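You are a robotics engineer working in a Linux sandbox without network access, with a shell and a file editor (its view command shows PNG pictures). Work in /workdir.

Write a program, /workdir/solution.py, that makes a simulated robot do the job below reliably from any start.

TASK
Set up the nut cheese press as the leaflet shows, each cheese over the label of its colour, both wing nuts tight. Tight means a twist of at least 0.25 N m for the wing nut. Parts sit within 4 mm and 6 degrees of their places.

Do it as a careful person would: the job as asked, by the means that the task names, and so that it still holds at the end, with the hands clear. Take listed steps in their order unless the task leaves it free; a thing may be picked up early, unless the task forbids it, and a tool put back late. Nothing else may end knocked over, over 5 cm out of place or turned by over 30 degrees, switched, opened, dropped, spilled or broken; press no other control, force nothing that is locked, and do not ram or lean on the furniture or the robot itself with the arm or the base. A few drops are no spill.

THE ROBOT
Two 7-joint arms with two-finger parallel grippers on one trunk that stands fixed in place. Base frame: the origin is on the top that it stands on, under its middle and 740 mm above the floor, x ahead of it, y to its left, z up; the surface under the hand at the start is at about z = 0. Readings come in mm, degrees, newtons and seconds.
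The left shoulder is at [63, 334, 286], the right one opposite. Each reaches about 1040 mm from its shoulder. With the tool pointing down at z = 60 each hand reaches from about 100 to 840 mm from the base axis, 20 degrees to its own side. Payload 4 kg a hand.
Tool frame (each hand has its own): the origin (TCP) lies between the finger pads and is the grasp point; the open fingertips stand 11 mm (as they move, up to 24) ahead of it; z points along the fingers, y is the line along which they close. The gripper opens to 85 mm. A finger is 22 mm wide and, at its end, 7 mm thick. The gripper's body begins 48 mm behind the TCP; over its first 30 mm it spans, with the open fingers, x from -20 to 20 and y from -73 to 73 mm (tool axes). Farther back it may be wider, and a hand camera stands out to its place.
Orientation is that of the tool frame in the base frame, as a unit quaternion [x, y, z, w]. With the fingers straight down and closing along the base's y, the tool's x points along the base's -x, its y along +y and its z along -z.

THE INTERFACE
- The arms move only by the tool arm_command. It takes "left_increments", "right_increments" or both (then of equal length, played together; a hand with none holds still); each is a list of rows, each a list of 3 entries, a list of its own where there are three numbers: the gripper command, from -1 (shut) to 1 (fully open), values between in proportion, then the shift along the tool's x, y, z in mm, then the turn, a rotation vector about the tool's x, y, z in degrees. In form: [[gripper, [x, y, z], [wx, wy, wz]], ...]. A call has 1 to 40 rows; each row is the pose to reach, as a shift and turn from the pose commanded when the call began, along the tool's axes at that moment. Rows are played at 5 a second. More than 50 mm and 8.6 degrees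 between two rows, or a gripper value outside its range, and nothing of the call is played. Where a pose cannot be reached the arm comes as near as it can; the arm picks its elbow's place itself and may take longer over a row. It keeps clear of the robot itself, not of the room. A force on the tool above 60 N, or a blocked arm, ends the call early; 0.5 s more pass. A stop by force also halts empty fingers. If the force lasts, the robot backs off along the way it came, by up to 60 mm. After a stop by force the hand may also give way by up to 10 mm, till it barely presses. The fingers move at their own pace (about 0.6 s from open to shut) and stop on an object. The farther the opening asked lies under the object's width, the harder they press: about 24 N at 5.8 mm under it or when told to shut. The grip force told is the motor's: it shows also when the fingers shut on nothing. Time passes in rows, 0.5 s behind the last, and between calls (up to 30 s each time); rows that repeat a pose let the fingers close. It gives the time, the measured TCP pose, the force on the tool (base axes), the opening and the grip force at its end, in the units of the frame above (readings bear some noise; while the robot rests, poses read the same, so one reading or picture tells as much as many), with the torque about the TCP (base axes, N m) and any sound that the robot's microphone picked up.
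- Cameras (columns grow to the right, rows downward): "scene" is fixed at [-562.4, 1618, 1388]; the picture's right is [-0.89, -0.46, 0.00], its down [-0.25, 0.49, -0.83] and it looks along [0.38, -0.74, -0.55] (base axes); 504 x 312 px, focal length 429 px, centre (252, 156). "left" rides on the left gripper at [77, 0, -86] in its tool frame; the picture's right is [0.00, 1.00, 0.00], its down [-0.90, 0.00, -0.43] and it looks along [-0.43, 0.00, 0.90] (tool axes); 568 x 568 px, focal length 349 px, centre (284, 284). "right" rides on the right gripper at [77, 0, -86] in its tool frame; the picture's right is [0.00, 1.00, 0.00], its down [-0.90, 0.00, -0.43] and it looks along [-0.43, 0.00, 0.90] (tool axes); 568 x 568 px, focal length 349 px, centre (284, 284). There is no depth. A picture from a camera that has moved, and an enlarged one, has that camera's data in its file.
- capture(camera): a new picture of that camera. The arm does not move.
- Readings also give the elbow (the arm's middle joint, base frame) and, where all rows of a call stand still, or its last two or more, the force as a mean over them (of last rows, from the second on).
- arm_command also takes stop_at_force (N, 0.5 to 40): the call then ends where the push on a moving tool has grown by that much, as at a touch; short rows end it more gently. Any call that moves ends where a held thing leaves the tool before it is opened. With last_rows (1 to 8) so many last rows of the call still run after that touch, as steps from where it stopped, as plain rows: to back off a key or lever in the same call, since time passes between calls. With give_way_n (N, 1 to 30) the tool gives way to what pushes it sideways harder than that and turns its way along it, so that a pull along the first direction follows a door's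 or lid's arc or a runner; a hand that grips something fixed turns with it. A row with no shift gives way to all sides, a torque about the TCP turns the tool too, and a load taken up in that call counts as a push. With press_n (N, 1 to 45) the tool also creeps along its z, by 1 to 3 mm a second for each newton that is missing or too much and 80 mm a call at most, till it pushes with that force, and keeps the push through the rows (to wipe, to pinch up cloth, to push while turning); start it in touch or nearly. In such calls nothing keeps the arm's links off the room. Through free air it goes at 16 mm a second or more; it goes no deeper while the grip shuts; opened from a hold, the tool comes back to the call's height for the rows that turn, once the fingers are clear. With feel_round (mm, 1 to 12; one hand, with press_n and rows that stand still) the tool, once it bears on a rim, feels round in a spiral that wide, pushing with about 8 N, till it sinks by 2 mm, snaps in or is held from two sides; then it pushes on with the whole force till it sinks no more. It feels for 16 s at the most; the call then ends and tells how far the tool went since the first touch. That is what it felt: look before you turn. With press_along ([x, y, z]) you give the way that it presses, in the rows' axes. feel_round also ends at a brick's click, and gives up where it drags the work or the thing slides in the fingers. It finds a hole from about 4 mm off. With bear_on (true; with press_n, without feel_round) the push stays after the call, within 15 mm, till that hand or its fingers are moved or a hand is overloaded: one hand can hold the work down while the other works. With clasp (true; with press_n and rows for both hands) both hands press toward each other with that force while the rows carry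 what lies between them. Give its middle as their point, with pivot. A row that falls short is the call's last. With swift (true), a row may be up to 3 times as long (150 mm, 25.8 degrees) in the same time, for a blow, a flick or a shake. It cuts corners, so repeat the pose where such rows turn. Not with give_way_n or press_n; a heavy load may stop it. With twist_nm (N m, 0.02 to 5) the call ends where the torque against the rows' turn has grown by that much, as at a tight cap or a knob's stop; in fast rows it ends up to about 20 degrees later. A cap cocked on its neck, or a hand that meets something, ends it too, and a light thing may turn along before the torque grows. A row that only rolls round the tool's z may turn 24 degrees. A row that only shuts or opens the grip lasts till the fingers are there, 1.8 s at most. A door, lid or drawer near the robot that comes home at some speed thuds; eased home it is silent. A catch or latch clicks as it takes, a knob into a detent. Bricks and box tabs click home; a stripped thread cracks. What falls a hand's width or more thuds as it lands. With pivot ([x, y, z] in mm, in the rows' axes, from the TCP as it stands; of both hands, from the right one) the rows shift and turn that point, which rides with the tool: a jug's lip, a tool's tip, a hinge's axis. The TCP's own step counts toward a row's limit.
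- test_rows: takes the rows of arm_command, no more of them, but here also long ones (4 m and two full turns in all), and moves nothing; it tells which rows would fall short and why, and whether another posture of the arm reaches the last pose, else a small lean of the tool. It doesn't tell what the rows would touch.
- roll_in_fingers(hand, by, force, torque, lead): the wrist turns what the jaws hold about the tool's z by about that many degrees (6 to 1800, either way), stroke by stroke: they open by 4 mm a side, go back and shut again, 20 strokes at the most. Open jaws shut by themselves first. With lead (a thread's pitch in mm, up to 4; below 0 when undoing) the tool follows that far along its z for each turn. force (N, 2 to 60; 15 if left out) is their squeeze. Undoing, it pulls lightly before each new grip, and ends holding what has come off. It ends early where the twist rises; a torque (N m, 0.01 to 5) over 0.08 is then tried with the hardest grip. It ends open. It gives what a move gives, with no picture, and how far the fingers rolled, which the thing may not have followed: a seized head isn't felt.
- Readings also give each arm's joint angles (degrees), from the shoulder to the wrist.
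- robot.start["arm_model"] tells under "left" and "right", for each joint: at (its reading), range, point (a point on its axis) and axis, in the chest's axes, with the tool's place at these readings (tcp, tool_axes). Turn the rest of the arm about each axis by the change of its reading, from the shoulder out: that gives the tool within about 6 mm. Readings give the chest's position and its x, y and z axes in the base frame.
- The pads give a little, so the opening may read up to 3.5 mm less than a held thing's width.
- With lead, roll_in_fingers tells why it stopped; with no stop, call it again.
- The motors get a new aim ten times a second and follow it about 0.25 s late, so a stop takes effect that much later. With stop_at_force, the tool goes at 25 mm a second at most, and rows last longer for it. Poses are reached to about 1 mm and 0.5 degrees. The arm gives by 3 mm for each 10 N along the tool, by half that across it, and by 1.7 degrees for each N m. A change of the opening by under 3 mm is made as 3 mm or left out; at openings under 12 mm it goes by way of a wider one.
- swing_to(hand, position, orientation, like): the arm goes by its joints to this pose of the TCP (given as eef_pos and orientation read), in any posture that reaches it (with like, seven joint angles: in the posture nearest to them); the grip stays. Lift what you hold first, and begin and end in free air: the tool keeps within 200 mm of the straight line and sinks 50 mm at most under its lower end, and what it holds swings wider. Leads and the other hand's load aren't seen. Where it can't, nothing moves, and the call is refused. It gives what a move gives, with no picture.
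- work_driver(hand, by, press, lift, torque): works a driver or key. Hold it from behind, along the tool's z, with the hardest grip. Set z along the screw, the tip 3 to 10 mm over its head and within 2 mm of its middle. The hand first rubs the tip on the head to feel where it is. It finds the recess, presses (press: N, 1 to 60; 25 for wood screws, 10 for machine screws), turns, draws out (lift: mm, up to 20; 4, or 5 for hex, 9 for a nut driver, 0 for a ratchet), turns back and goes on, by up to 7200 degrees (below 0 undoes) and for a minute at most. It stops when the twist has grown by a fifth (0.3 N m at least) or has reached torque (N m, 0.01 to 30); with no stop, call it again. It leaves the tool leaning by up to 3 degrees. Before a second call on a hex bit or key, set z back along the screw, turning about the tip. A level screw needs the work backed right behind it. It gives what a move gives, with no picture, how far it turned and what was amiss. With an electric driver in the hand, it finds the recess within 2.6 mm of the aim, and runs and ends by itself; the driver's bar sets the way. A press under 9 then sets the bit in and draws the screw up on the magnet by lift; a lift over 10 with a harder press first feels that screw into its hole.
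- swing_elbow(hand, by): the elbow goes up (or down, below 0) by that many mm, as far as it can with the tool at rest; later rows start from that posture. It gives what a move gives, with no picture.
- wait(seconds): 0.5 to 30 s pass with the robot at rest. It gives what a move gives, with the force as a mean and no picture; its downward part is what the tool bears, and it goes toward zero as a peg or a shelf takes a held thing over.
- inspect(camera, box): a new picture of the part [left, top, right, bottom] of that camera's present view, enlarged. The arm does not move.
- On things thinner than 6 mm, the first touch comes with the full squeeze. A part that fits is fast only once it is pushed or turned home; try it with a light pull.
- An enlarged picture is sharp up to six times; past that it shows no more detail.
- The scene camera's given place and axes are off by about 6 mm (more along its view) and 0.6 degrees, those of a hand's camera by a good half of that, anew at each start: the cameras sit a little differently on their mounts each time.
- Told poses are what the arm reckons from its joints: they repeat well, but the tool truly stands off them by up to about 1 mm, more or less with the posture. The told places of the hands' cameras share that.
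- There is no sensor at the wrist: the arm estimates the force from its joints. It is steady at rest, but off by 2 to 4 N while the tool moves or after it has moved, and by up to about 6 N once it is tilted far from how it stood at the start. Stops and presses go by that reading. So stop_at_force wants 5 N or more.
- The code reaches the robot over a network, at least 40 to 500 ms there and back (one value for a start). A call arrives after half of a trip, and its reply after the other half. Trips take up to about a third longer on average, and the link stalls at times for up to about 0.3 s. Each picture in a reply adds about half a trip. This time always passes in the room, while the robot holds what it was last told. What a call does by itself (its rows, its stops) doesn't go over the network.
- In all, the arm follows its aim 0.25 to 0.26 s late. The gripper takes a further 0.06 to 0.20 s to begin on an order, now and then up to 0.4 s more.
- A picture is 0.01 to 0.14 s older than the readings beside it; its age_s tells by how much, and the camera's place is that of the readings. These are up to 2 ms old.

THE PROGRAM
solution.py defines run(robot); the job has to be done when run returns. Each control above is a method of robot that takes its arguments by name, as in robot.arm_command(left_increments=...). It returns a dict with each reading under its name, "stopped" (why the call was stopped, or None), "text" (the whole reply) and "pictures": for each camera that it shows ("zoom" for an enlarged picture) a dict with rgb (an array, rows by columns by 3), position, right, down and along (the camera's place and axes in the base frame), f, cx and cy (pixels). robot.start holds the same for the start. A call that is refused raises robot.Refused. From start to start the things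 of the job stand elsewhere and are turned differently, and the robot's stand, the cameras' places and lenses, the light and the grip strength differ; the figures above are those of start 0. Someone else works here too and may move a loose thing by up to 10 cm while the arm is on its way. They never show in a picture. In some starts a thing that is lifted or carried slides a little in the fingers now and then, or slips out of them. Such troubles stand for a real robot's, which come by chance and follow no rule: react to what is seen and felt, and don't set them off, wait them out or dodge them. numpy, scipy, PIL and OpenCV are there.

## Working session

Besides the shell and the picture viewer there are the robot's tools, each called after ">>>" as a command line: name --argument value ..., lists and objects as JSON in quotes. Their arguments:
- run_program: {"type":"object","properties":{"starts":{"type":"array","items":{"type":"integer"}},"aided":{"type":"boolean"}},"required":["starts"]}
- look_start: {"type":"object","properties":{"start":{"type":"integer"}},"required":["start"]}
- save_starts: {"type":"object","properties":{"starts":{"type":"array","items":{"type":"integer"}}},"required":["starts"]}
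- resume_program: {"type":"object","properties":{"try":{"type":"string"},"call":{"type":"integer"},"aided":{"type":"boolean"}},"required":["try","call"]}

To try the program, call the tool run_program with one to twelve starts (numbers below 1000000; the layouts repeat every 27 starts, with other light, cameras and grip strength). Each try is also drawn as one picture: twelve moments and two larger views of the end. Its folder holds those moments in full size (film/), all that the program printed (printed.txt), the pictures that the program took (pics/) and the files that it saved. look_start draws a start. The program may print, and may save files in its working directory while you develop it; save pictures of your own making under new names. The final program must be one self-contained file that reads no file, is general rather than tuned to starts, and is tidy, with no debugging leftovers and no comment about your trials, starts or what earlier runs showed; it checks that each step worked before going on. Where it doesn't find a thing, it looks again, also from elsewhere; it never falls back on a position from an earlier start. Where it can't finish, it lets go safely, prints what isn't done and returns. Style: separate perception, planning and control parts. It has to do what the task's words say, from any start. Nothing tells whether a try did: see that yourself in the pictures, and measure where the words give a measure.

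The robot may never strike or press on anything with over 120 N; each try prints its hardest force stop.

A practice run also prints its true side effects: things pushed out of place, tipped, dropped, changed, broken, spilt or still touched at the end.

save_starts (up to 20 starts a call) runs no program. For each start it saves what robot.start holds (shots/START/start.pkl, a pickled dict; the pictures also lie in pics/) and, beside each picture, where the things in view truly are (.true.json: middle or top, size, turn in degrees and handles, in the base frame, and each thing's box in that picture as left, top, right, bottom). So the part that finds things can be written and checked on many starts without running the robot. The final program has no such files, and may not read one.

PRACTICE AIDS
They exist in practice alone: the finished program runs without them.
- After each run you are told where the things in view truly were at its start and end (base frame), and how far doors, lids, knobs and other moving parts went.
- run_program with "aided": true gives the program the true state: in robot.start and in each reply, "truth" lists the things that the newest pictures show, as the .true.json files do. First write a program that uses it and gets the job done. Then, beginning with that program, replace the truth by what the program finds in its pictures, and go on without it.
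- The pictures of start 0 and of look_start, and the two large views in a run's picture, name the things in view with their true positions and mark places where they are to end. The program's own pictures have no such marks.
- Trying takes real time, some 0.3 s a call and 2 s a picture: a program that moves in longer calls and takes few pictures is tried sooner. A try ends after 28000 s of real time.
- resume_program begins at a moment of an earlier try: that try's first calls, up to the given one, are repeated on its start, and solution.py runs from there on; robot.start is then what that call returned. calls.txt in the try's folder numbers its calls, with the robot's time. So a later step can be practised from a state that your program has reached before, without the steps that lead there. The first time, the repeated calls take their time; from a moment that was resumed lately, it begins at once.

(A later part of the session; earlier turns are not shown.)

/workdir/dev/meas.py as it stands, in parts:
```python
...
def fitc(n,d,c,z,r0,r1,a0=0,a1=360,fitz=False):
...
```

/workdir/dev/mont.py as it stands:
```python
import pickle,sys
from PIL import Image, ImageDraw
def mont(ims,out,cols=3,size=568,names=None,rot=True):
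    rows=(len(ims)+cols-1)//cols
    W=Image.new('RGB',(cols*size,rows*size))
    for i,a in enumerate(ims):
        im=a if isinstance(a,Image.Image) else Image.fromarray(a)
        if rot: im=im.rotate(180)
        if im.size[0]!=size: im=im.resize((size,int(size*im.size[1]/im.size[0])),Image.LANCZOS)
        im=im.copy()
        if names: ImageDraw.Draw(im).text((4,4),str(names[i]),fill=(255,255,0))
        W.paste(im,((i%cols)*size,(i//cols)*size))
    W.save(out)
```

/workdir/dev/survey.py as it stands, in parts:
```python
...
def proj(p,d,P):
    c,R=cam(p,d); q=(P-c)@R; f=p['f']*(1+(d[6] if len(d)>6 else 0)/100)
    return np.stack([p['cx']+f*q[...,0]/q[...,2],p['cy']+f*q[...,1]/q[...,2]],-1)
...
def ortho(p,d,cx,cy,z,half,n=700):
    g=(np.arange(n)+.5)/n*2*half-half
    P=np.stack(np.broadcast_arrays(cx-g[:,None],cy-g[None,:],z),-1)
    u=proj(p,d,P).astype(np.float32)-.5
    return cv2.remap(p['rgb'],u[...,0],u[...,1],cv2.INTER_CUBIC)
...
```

```bash
cd /workdir; cat > dev/meas2.py <<'EOF'
import sys; sys.path.insert(0,'dev')
from meas import *
def prof(n,d,A,B,N,s0,s1,thr=.4):
    p=D[n]; s=np.arange(s0,s1,.05); t=np.linspace(0,1,60)
    P=np.array(A)+(np.array(B)-A)*t[:,None,None]+np.array(N)*s[None,:,None]
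    u=proj(p,d,P).astype(np.float32)-.5
    v=cv2.remap(p['rgb'].astype(np.float32),u[...,0],u[...,1],cv2.INTER_CUBIC)
    v=np.median(v,0); g=gaussian_filter1d(v,3,axis=0,order=1).mean(1)*20; a=abs(g)
    print(n,[(round(float(s[i]),2),int(g[i])) for i in range(1,len(s)-1) if a[i]>a[i-1] and a[i]>=a[i+1] and a[i]>thr*a.max()])
if __name__=='__main__':
  for z in (20,22):
    print('z',z,'across x')
    for n in ['slab0','slab1','slab2','slab3','slab4','slab5']: prof(n,dL,[345,-60,z],[345,20,z],[1,0,0],-60,60,.2)
    print('along y')
    for n in ['slab0','slab1','slab2','slab3','slab4','slab5']: prof(n,dL,[312,-20,z],[330,-20,z],[0,1,0],-140,140,.2)
  print('front face'); prof('slab0',dL,[293,-2,0],[293,0,0],[0,0,1],-5,30,.1); prof('slab0',dL,[293,10,0],[293,14,0],[0,0,1],-5,30,.1); prof('slab0',dL,[293,-20,15],[293,-20,16],[0,1,0],-135,135,.25)
  print('pan'); 
  for n in ('pan0','pan1','pan0_b','pan1_b'): prof(n,dL,[455,240,22],[455,255,22],[1,0,0],-48,48,.2)
  for n in ('pan0','pan1','pan0_a','pan1_a'): prof(n,dL,[445,280,22],[465,280,22],[0,1,0],-110,-95,.2)
  for n,c in (('pan0',(455,345)),('pan0',(455,215)),('pan1_a',(455,215))): fitc(n,dL,c,10,26,33)
  print('bar')
  for n in ('tray0','tray2','nut1'): prof(n,dR,[480,-340,32],[480,-300,32],[1,0,0],-30,30,.2)
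  for n in ('tray0','tray1','tray2'): fitc(n,dR,(480,-435),32,3,8); fitc(n,dR,(480,-205),32,3,8)
  def grid(im,half,step):
    im=im.copy(); n=im.shape[0]
    for k in np.arange(-(half//step)*step,half+.1,step):
        x=int(round((k+half)/(2*half)*n)); c=(0,255,255) if k==0 else (0,160,0)
        cv2.line(im,(x,0),(x,n),c,1); cv2.line(im,(0,x),(n,x),c,1)
    return im
  def side(p,d,x,y,z,half,n=500):
    g=(np.arange(n)+.5)/n*2*half-half
    P=np.stack(np.broadcast_arrays(x,y-g[None,:],z-g[:,None]),-1); u=proj(p,d,P).astype(np.float32)-.5
    return cv2.remap(p['rgb'],u[...,0],u[...,1],cv2.INTER_CUBIC)
  ims=[grid(ortho(D['nut0_n'],dR,418,-330,14,25,500),25,5),grid(side(D['nut1_n'],dR,416,-330,14,25),25,5),D['slab1_rodL']['rgb'],D['slab1_rodR']['rgb'],grid(side(D['slab1'],dL,345,95,140,25),25,5),D['nut1_h']['rgb']]
  mont(ims,'pics/a.png',size=500,rot=False)
EOF
python3 dev/meas2.py
```

```text
z 20 across x
slab0 [(-55.6, 85), (-53.9, 69), (-52.7, -109), (-49.4, 70), (-48.2, -25), (37.9, -44), (41.55, 42), (43.05, 29), (55.85, 58)]
slab1 [(-53.5, -19), (-52.3, -19), (-50.95, 15), (-50.5, 15), (-39.85, -60), (-38.0, 65), (-37.5, 50), (38.6, -43), (40.0, 51)]
slab2 [(-52.4, -44), (-40.55, -63), (-39.55, -46), (-38.0, 82), (38.35, -37), (39.5, 24), (40.6, 26), (51.9, -25)]
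slab3 [(-52.05, -38), (-40.25, -69), (-37.95, 84), (38.55, -35), (39.75, 32), (40.2, 30)]
slab4 [(-54.45, -15), (-53.55, 42), (-52.95, -39), (-52.1, -15), (-50.65, 13), (-39.65, -48), (-38.15, 27), (38.35, -43), (39.9, 39), (41.7, 17), (53.7, 27), (54.1, 33)]
slab5 [(-53.3, 73), (-52.1, -61), (-39.6, -53), (-38.3, 38), (38.4, -40), (39.95, 41), (41.55, 19), (53.75, 31)]
along y
slab0 [(-131.95, -38), (-106.3, -23), (-104.9, -44), (-103.0, 63), (103.0, -69), (104.9, 54), (106.85, 46), (131.65, 26)]
slab1 [(-131.35, -35), (-105.95, -30), (-104.65, -57), (-103.35, 67), (102.85, -83), (104.45, 45), (105.45, 33), (106.2, 54), (130.85, 19)]
slab2 [(-107.45, 23), (-105.65, -69), (-103.05, 97), (-101.75, -35), (103.25, -91), (104.45, 71), (105.95, 80)]
slab3 [(-130.95, -40), (-130.0, 27), (-105.5, -29), (-104.6, -47), (-103.4, 65), (102.55, -89), (104.45, 50), (106.45, 64), (130.9, 25)]
slab4 [(-132.5, -31), (-106.95, -24), (-105.05, -45), (-103.0, 64), (103.15, -44), (104.25, 21), (105.6, 49), (130.2, -15)]
slab5 [(-130.75, -18), (-129.85, 36), (-105.1, -23), (-104.65, -23), (-103.7, 10), (-103.05, 10), (102.15, -45), (104.8, 24), (107.05, 26), (131.45, 25), (132.85, -30)]
z 22 across x
slab0 [(-57.0, 89), (-55.4, 67), (-54.25, -111), (-51.0, 70), (-49.8, -25), (35.5, -45), (39.05, 41), (40.6, 29), (53.35, 57)]
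slab1 [(-53.55, -19), (-52.35, -20), (-51.0, 15), (-50.55, 15), (-40.0, -60), (-38.15, 66), (-37.65, 50), (37.95, -43), (39.35, 52)]
slab2 [(-52.1, -43), (-40.3, -63), (-39.3, -46), (-37.8, 83), (38.15, -36), (39.2, 24), (40.35, 27), (51.6, -25)]
slab3 [(-51.95, -37), (-40.15, -70), (-37.9, 84), (38.2, -37), (39.4, 36), (52.5, 17)]
slab4 [(-55.05, -16), (-53.85, 27), (-53.35, -24), (-52.0, -15), (-51.0, 11), (-40.1, -51), (-38.4, 27), (37.4, -44), (38.95, 37), (40.7, 16), (53.3, 31)]
slab5 [(-53.65, 68), (-52.4, -56), (-51.6, -15), (-50.85, 15), (-40.0, -52), (-38.65, 38), (37.45, -40), (38.9, 40), (40.5, 23), (52.75, 32)]
along y
slab0 [(-130.65, -38), (-105.3, -24), (-103.9, -45), (-102.0, 66), (101.95, -68), (103.9, 53), (105.8, 47), (130.5, 27)]
slab1 [(-130.55, -34), (-105.25, -30), (-104.0, -57), (-102.7, 66), (102.2, -84), (103.8, 46), (105.55, 55), (130.05, 19)]
slab2 [(-106.4, 22), (-104.6, -70), (-102.0, 99), (-100.75, -35), (103.0, -92), (104.15, 71), (105.7, 81)]
slab3 [(-130.5, -41), (-129.55, 27), (-105.2, -30), (-104.3, -47), (-103.1, 65), (101.6, -88), (103.45, 51), (105.45, 65), (129.85, 25)]
slab4 [(-130.95, -31), (-105.55, -25), (-104.75, -24), (-103.8, -45), (-101.6, 64), (103.15, -44), (104.2, 18), (105.55, 50), (130.0, -14)]
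slab5 [(-130.55, -18), (-129.65, 36), (-105.0, -23), (-104.4, -21), (-103.65, 9), (-103.05, 11), (100.8, -45), (103.4, 24), (105.05, 21), (105.65, 26), (129.85, 23), (131.4, -28)]
front face
slab0 [(-3.5, -13), (-0.25, -11), (2.5, -43), (5.15, 57), (6.7, -12), (17.65, 54), (19.15, -94), (20.45, 14), (23.1, 35), (25.15, -11)]
slab0 [(-4.3, -8), (-0.25, 8), (2.05, -45), (4.15, 13), (21.4, -11), (22.8, 46), (24.2, -6)]
slab0 [(-125.3, -62), (-72.1, -29), (-66.6, 32), (-65.3, -45), (-57.25, -28), (-55.65, 32), (-51.9, -37), (-43.5, -42), (-23.0, 98), (22.35, 37), (23.3, -109), (125.45, 60)]
pan
pan0 [(-38.1, -69), (-37.15, 230), (-36.2, -201), (-35.35, -84), (-30.4, 107), (-29.7, 51), (29.1, -115), (29.75, -74), (35.5, 224), (36.35, -247)]
pan1 [(-38.55, 236), (-37.65, -197), (15.95, 101), (19.15, -68), (19.95, -79), (20.9, -52), (33.7, 150), (35.3, -146)]
pan0_b [(-36.85, 304), (-36.2, -362), (-30.55, 76), (28.4, -139), (35.6, 341), (36.2, -358), (45.5, -112)]
pan1_b [(-38.15, 223), (-37.6, -301), (-36.3, 86), (16.25, 94), (18.95, -92), (33.9, 192), (34.95, -267), (36.0, -146)]
pan0 [(-101.35, 226), (-100.45, -151), (-99.35, -81)]
pan1 [(-101.6, 90), (-99.3, -58)]
pan0_a [(-101.1, 258), (-100.4, -248), (-99.45, -106)]
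pan1_a [(-101.6, 162), (-100.15, -36), (-99.1, -48)]
pan0 10 [454.69 345.36] [(27.52, 2.06), (28.24, 1.02), (28.9, 1.4), (28.98, 1.41), (29.08, 1.41), (29.12, 1.41), (29.4, 1.2), (29.56, 1.12), (29.6, 1.12), (30.04, 1.42), (31.26, 1.11)]
pan0 10 [454.83 214.67] [(27.54, 2.15), (28.5, 1.33), (29.28, 1.44), (30.14, 1.48), (30.9, 1.04), (31.06, 0.98), (31.14, 0.97)]
pan1_a 10 [455.87 213.75] [(27.44, 1.19), (28.14, 1.09), (28.42, 2.01), (30.14, 2.27), (30.62, 1.04), (30.94, 1.24)]
bar
tray0 [(-24.1, 18), (-17.05, 55), (15.5, -73), (23.85, 24), (24.9, 51), (25.75, 68)]
tray2 [(-22.65, 19), (-16.75, 35), (15.55, -54)]
nut1 [(-17.35, 50), (13.9, 18), (14.95, 20)]
tray0 32 [ 482.24 -431.4 ] [(3.48, 0.52), (5.18, 0.35), (5.52, 0.32), (6.3, 0.28), (6.7, 0.27), (7.1, 0.26), (7.44, 0.25), (7.8, 0.24)]
tray0 32 [ 482.39 -207.56] [(3.22, 0.6), (5.02, 0.37), (6.62, 0.29)]
tray1 32 [ 479.74 -435.49] [(4.48, 1.49)]
tray1 32 [ 479.69 -204.76] [(4.2, 1.59)]
tray2 32 [ 479.16 -434.89] [(4.44, 1.16)]
tray2 32 [ 479.65 -203.86] [(4.42, 1.62)]
```

View /workdir/pics/a.png

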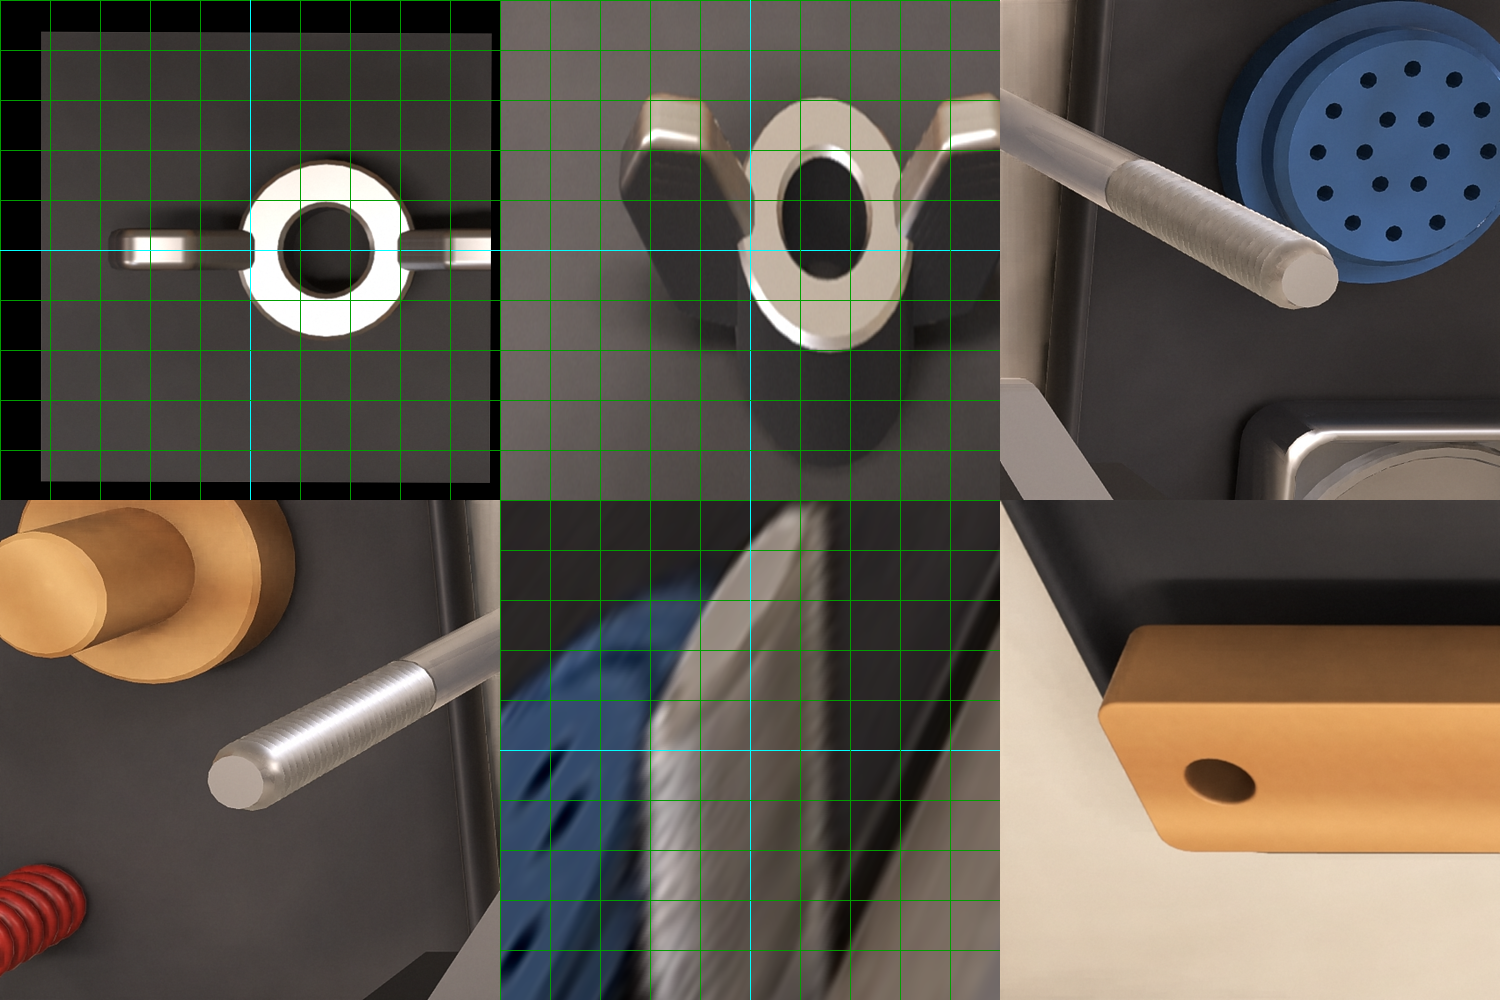

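```bash
cd /workdir; cat > dev/base.py <<'EOF'
import numpy as np, pickle
from scipy.spatial.transform import Rotation as Rot
DOWN = Rot.from_quat([0,1,0,0])
def down(yaw=0, pitch=0, roll=0):
    return Rot.from_euler('z',yaw,degrees=True)*Rot.from_euler('y',pitch,degrees=True)*Rot.from_euler('x',roll,degrees=True)*DOWN
def tip(w): return 11+np.sqrt(57.15**2-(w/2-5)**2)-43.1
class Arm:
    def __init__(s, robot, side):
        s.r=robot; s.side=side; s.sync(robot.start); s.w=robot.start[side+'_grip_width']
        if robot.start[side+'_gripper_force']>3: s.w=0
    def sync(s, rep):
        s.p=np.array(rep[s.side+'_eef_pos'],float); s.R=Rot.from_quat(rep[s.side+'_orientation']); s.last=rep
        s.width=rep[s.side+'_grip_width']; s.gf=rep[s.side+'_gripper_force']; s.F=np.array(rep[s.side+'_force']); s.T=np.array(rep[s.side+'_ft_torque'])
        s.q=rep[s.side+'_joint angles']
    def g(s): return float(np.clip(s.w/42.5-1,-1,1))
    def send(s,rows,tag='',**kw):
        rep=s.r.arm_command(**{s.side+'_increments':rows},**kw); s.sync(rep)
        e=(s.R*DOWN.inv()).as_euler('xyz',degrees=True)
        print(f"{rep['time_s']:.1f} {s.side[0]} {tag} p={s.p} e={e.round(1)} w={s.width} gf={s.gf} F={s.F} T={s.T} q={np.round(s.q).astype(int).tolist()} {rep['stopped'] or ''}")
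        extra=[l for l in rep['text'].split('\n') if not l.startswith(('time','left','right','chest'))]
        if extra: print('    ',extra)
        return rep
    def go(s,p,R=None,w=None,step=40,hold=1,tag='go',**kw):
        R=s.R if R is None else R
        if w is not None: s.w=w
        d=s.R.inv().apply(np.array(p,float)-s.p); v=(s.R.inv()*R).as_rotvec(degrees=True)
        n=int(max(1,np.ceil(np.linalg.norm(d)/step),np.ceil(np.linalg.norm(v)/8)))
        rows=[[s.g(),list(map(float,d*k/n)),list(map(float,v*k/n))] for k in range(1,n+1)]
        return s.send(rows+[rows[-1]]*hold,tag,**kw)
    def at(s,p,R=None,w=None,step=40):
        R=s.R if R is None else R
        s.go(p,R,w,step)
        for i in range(3):
            if np.linalg.norm(s.p-p)<.25 and (s.R.inv()*R).magnitude()<.0035: break
            s.go(p,R,tag='fix')
    def grip(s,w,n=3):
        s.w=w; return s.send([[s.g(),[0,0,0],[0,0,0]]]*n,'grip')
    def up(s,z,step=30): return s.go([s.p[0],s.p[1],z],step=step,tag='up')
CAM=np.array([77.,0,-86]); LOOK=np.array([-0.429,0,0.9033])
def aim(target, dist, R):
    return np.array(target,float)-R.apply(CAM+LOOK*dist)
def proj(pic,P):
    d=np.array(P,float)-pic['position']; z=d@pic['along']
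    return np.stack([pic['cx']+pic['f']*(d@pic['right'])/z, pic['cy']+pic['f']*(d@pic['down'])/z],-1)
LOG=[]
def snap(robot,arm,name,zooms=()):
    r=robot.capture(camera=arm.side); pic=r['pictures'][arm.side]
    LOG.append((name,pic,arm.last))
    for nm,P,rad in zooms:
        u=proj(pic,P); h=max(48,pic['f']*rad/((np.array(P)-pic['position'])@pic['along']))
        u=np.clip(u,h,568-h)
        z=robot.inspect(camera=arm.side,box=[int(u[0]-h),int(u[1]-h),int(u[0]-h)+int(2*h),int(u[1]-h)+int(2*h)])
        LOG.append((name+'_'+nm,z['pictures']['zoom'],arm.last))
    pickle.dump(LOG,open('log.pkl','wb'))
EOF
cat dev/base.py > solution.py; cat >> solution.py <<'EOF'
def run(robot):
    L=Arm(robot,'left'); R=Arm(robot,'right')
    def pp(A,name,src,ztip,wd,yaw,dst,dz,wopen,wgrip=0,wrel=None,zc=200,pre=8):
        print('==',name)
        z=ztip+tip(wd); rot=down(yaw)
        A.go([src[0],src[1],zc],rot,w=wopen); A.at([src[0],src[1],z+35],rot); A.at([src[0],src[1],z],rot,step=15)
        A.grip(wgrip); 
        if name[-1]=='0': snap(robot,A,name+'g')
        A.up(zc); A.go([dst[0],dst[1],zc],rot); A.at([dst[0],dst[1],z+dz+pre],rot,step=25)
        if name[-1]=='0': snap(robot,A,name+'h')
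        A.go([dst[0],dst[1],z+dz-(3 if name[:2]!='ch' else 0)],rot,step=4,stop_at_force=6,tag=f'seat {z+dz:.1f}')
        A.grip(wrel or wopen); A.up(zc)
    L.up(260); L.go([400,100,260],down(45))
    pp(L,'pan0',(455,292),12,76,90,(345,-8),14,85)
    S=[-85.5,-20,45.5]
    for i,y in enumerate((195,280,365)): pp(L,f'plate{i}',(365,y),12.5,44.4,45,(345,S[i]),16,56,wrel=50,pre=14)
    snap(robot,L,'plates')
    for i,y in enumerate((195,280,365)): pp(L,f'mould{i}',(278,y),30,54,45,(345,S[i]),23,68,wrel=60,pre=12)
    snap(robot,L,'moulds')
    L.go([350,330,280],down(90))
    R.go([400,-400,260],down(135))
    for i,y in enumerate((-235,-405,-320)): pp(R,f'cheese{i}',(270,y),15,44,135,(345,S[i]),62,58,wgrip=42.8,wrel=50,pre=17)
    snap(robot,R,'cheeses')
    for i,y in enumerate((-235,-320,-405)): pp(R,f'plunger{i}',(348,y),27,22,135,(345,S[i]),54,40,wrel=30,pre=22,zc=230)
    snap(robot,R,'plungers')
    pp(R,'bar0',(480,-320),19,32,90,(345,-20),82,50,wrel=40,pre=64,zc=230)
    pp(R,'spring0',(418,-270),18,17,135,(345,-136),110,36,wrel=26,pre=47,zc=230)
    pp(R,'spring1',(433,-93),14,17,90,(345,96),114,36,wrel=26,pre=47,zc=230)
    snap(robot,R,'end')
EOF
```

```text
(no output)
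```

>>> run_program --starts '[15]'

```text
start 15: the program ran to its end; ended at 519 s after 322 calls; force stops 0; side effects: none; picture: runs/006_start15/film.png
truly, at the start (base frame, mm): press slab middle [345.0, -20.0, 78.0], turned -90.0 degrees; drip pan middle [455.0, 280.0, 13.0], turned -90.0 degrees; drain plate middle [365.0, 365.0, 11.0], turned -90.0 degrees; cheese mould middle [278.0, 365.0, 28.0], turned -90.0 degrees; paprika nut cheese middle [270.0, -320.0, 16.0], turned -90.0 degrees; press plunger middle [348.0, -235.0, 24.0], turned -90.0 degrees; drain plate middle [365.0, 280.0, 11.0], turned -90.0 degrees; cheese mould middle [278.0, 280.0, 28.0], turned -90.0 degrees; plain nut cheese middle [270.0, -405.0, 16.0], turned -90.0 degrees; press plunger middle [348.0, -320.0, 24.0], turned -90.0 degrees; drain plate middle [365.0, 195.0, 11.0], turned -90.0 degrees; cheese mould middle [278.0, 195.0, 28.0], turned -90.0 degrees; herb nut cheese middle [270.0, -235.0, 16.0], turned -90.0 degrees; press plunger middle [348.0, -405.0, 24.0], turned -90.0 degrees; press bar middle [480.0, -320.0, 24.0], turned -90.0 degrees; press spring middle [433.0, -93.0, 15.0], turned 101.0 degrees
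truly, at the end (base frame, mm): press slab middle [353.0, -18.0, 78.0], turned -94.0 degrees; drip pan middle [353.0, -18.0, 28.0], turned -94.0 degrees; drain plate middle [358.0, 47.0, 30.0], turned -94.0 degrees; cheese mould middle [347.0, 52.0, 57.0], turned -89.0 degrees; drain plate middle [353.0, -19.0, 30.0], turned -94.0 degrees; cheese mould middle [365.0, -37.0, 55.0], turned -98.0 degrees; plain nut cheese middle [243.0, 14.0, 12.0], turned 10.0 degrees; press plunger middle [290.0, 12.0, 20.0], turned -171.0 degrees; drain plate middle [349.0, -84.0, 30.0], turned -94.0 degrees; cheese mould middle [329.0, 224.0, 28.0], turned -89.0 degrees; press plunger middle [350.0, 51.0, 57.0], turned -92.0 degrees; press bar middle [330.0, -20.0, 101.0], turned -82.0 degrees; press spring middle [259.0, 102.0, 8.0], turned 100.0 degrees; wing nut middle [418.0, -412.0, 15.0], turned -90.0 degrees; mould tray middle [370.0, 280.0, 7.0], turned -90.0 degrees; leaflet middle [635.0, -6.0, 133.0], turned -90.0 degrees
 ] w=16.4 gf=42.1 F=[-0.1 -0.6 -0.1] T=[ 0.36 -0.11 -0.05] q=[12, 44, -31, 106, 35, 39, -154] 
     ['hardest press of base, trunk or arm so far: 76 N', 'stops so far: 2']
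506.5 r up p=[433.1 -93.1 229.7] e=[-0.4 -0.1 90. ] w=16.4 gf=41.9 F=[ 0.7 -0.5 -0.3] T=[ 0.44  0.12 -0.2 ] q=[3, 28, -44, 93, 22, 67, -142] 
     ['hardest press of base, trunk or arm so far: 76 N', 'stops so far: 2']
508.7 r go p=[345.2  96.3 230.2] e=[ 0.2  0.1 90. ] w=16.4 gf=42.5 F=[-1.  -1.4 -0.1] T=[ 0.57 -0.35 -0.19] q=[33, 38, -42, 78, 25, 74, -166] 
     ['hardest press of base, trunk or arm so far: 76 N', 'stops so far: 2']
510.2 r go p=[344.5  96.1 210.8] e=[-0.5 -0.5 89.8] w=16.4 gf=41.7 F=[-3.7 -6.8 19.2] T=[0.44 0.03 0.  ] q=[35, 37, -37, 81, 23, 69, -164] 
     ['hardest press of base, trunk or arm so far: 76 N', 'stops so far: 2']
511.4 r fix p=[346.   96.7 205.4] e=[-0.3  0.  90. ] w=15.6 gf=41.8 F=[-4.2 -8.1 28.4] T=[ 0.27 -0.34  0.09] q=[35, 37, -36, 80, 23, 70, -164] 
     ['hardest press of base, trunk or arm so far: 76 N', 'stops so far: 2']
512.7 r fix p=[345.8  96.7 205.3] e=[-0.7 -0.2 90. ] w=15.6 gf=42.1 F=[-4.  -8.4 35.1] T=[ 0.26 -0.35  0.05] q=[35, 37, -36, 81, 23, 69, -164] 
     ['hardest press of base, trunk or arm so far: 76 N', 'stops so far: 2']
514.0 r fix p=[346.2  97.4 197.1] e=[-0.2 -0.2 89.9] w=15.6 gf=42.2 F=[ 0.  -4.2 29.9] T=[ 0.47 -0.31 -0.06] q=[35, 38, -36, 81, 23, 68, -164] 
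     ['hardest press of base, trunk or arm so far: 76 N', 'stops so far: 2']
515.3 r seat 152.9 p=[345.9  97.4 196.3] e=[-0.1 -0.2 89.8] w=15.6 gf=41.6 F=[-0.4 -0.8 -0.3] T=[ 0.46 -0.16 -0.15] q=[36, 38, -36, 81, 23, 68, -164] stopped in row 2 (right hand): the force on the tool changed by as much as was asked; the commanded pose now lies on the row's line, as far along as the tool got
     ['hardest press of base, trunk or arm so far: 76 N', 'stops so far: 2', "stopped in row 2 (right hand): the force on the tool changed by as much as was asked; the commanded pose now lies on the row's line, as far along as the tool got"]
516.9 r grip p=[345.9  97.3 196.5] e=[-0.1 -0.2 89.8] w=25.6 gf=0.0 F=[-0.4 -1.  -0.1] T=[ 0.48 -0.16 -0.15] q=[36, 38, -36, 81, 23, 68, -164] 
     ['heard: thud', 'hardest press of base, trunk or arm so far: 76 N', 'stops so far: 2']
518.3 r up p=[345.8  97.2 230.1] e=[-0.2 -0.2 89.8] w=25.6 gf=0.2 F=[-0.4 -0.4 -0.5] T=[ 0.37 -0.13 -0.18] q=[36, 36, -36, 78, 21, 73, -163] 
     ['hardest press of base, trunk or arm so far: 76 N', 'stops so far: 2']
```

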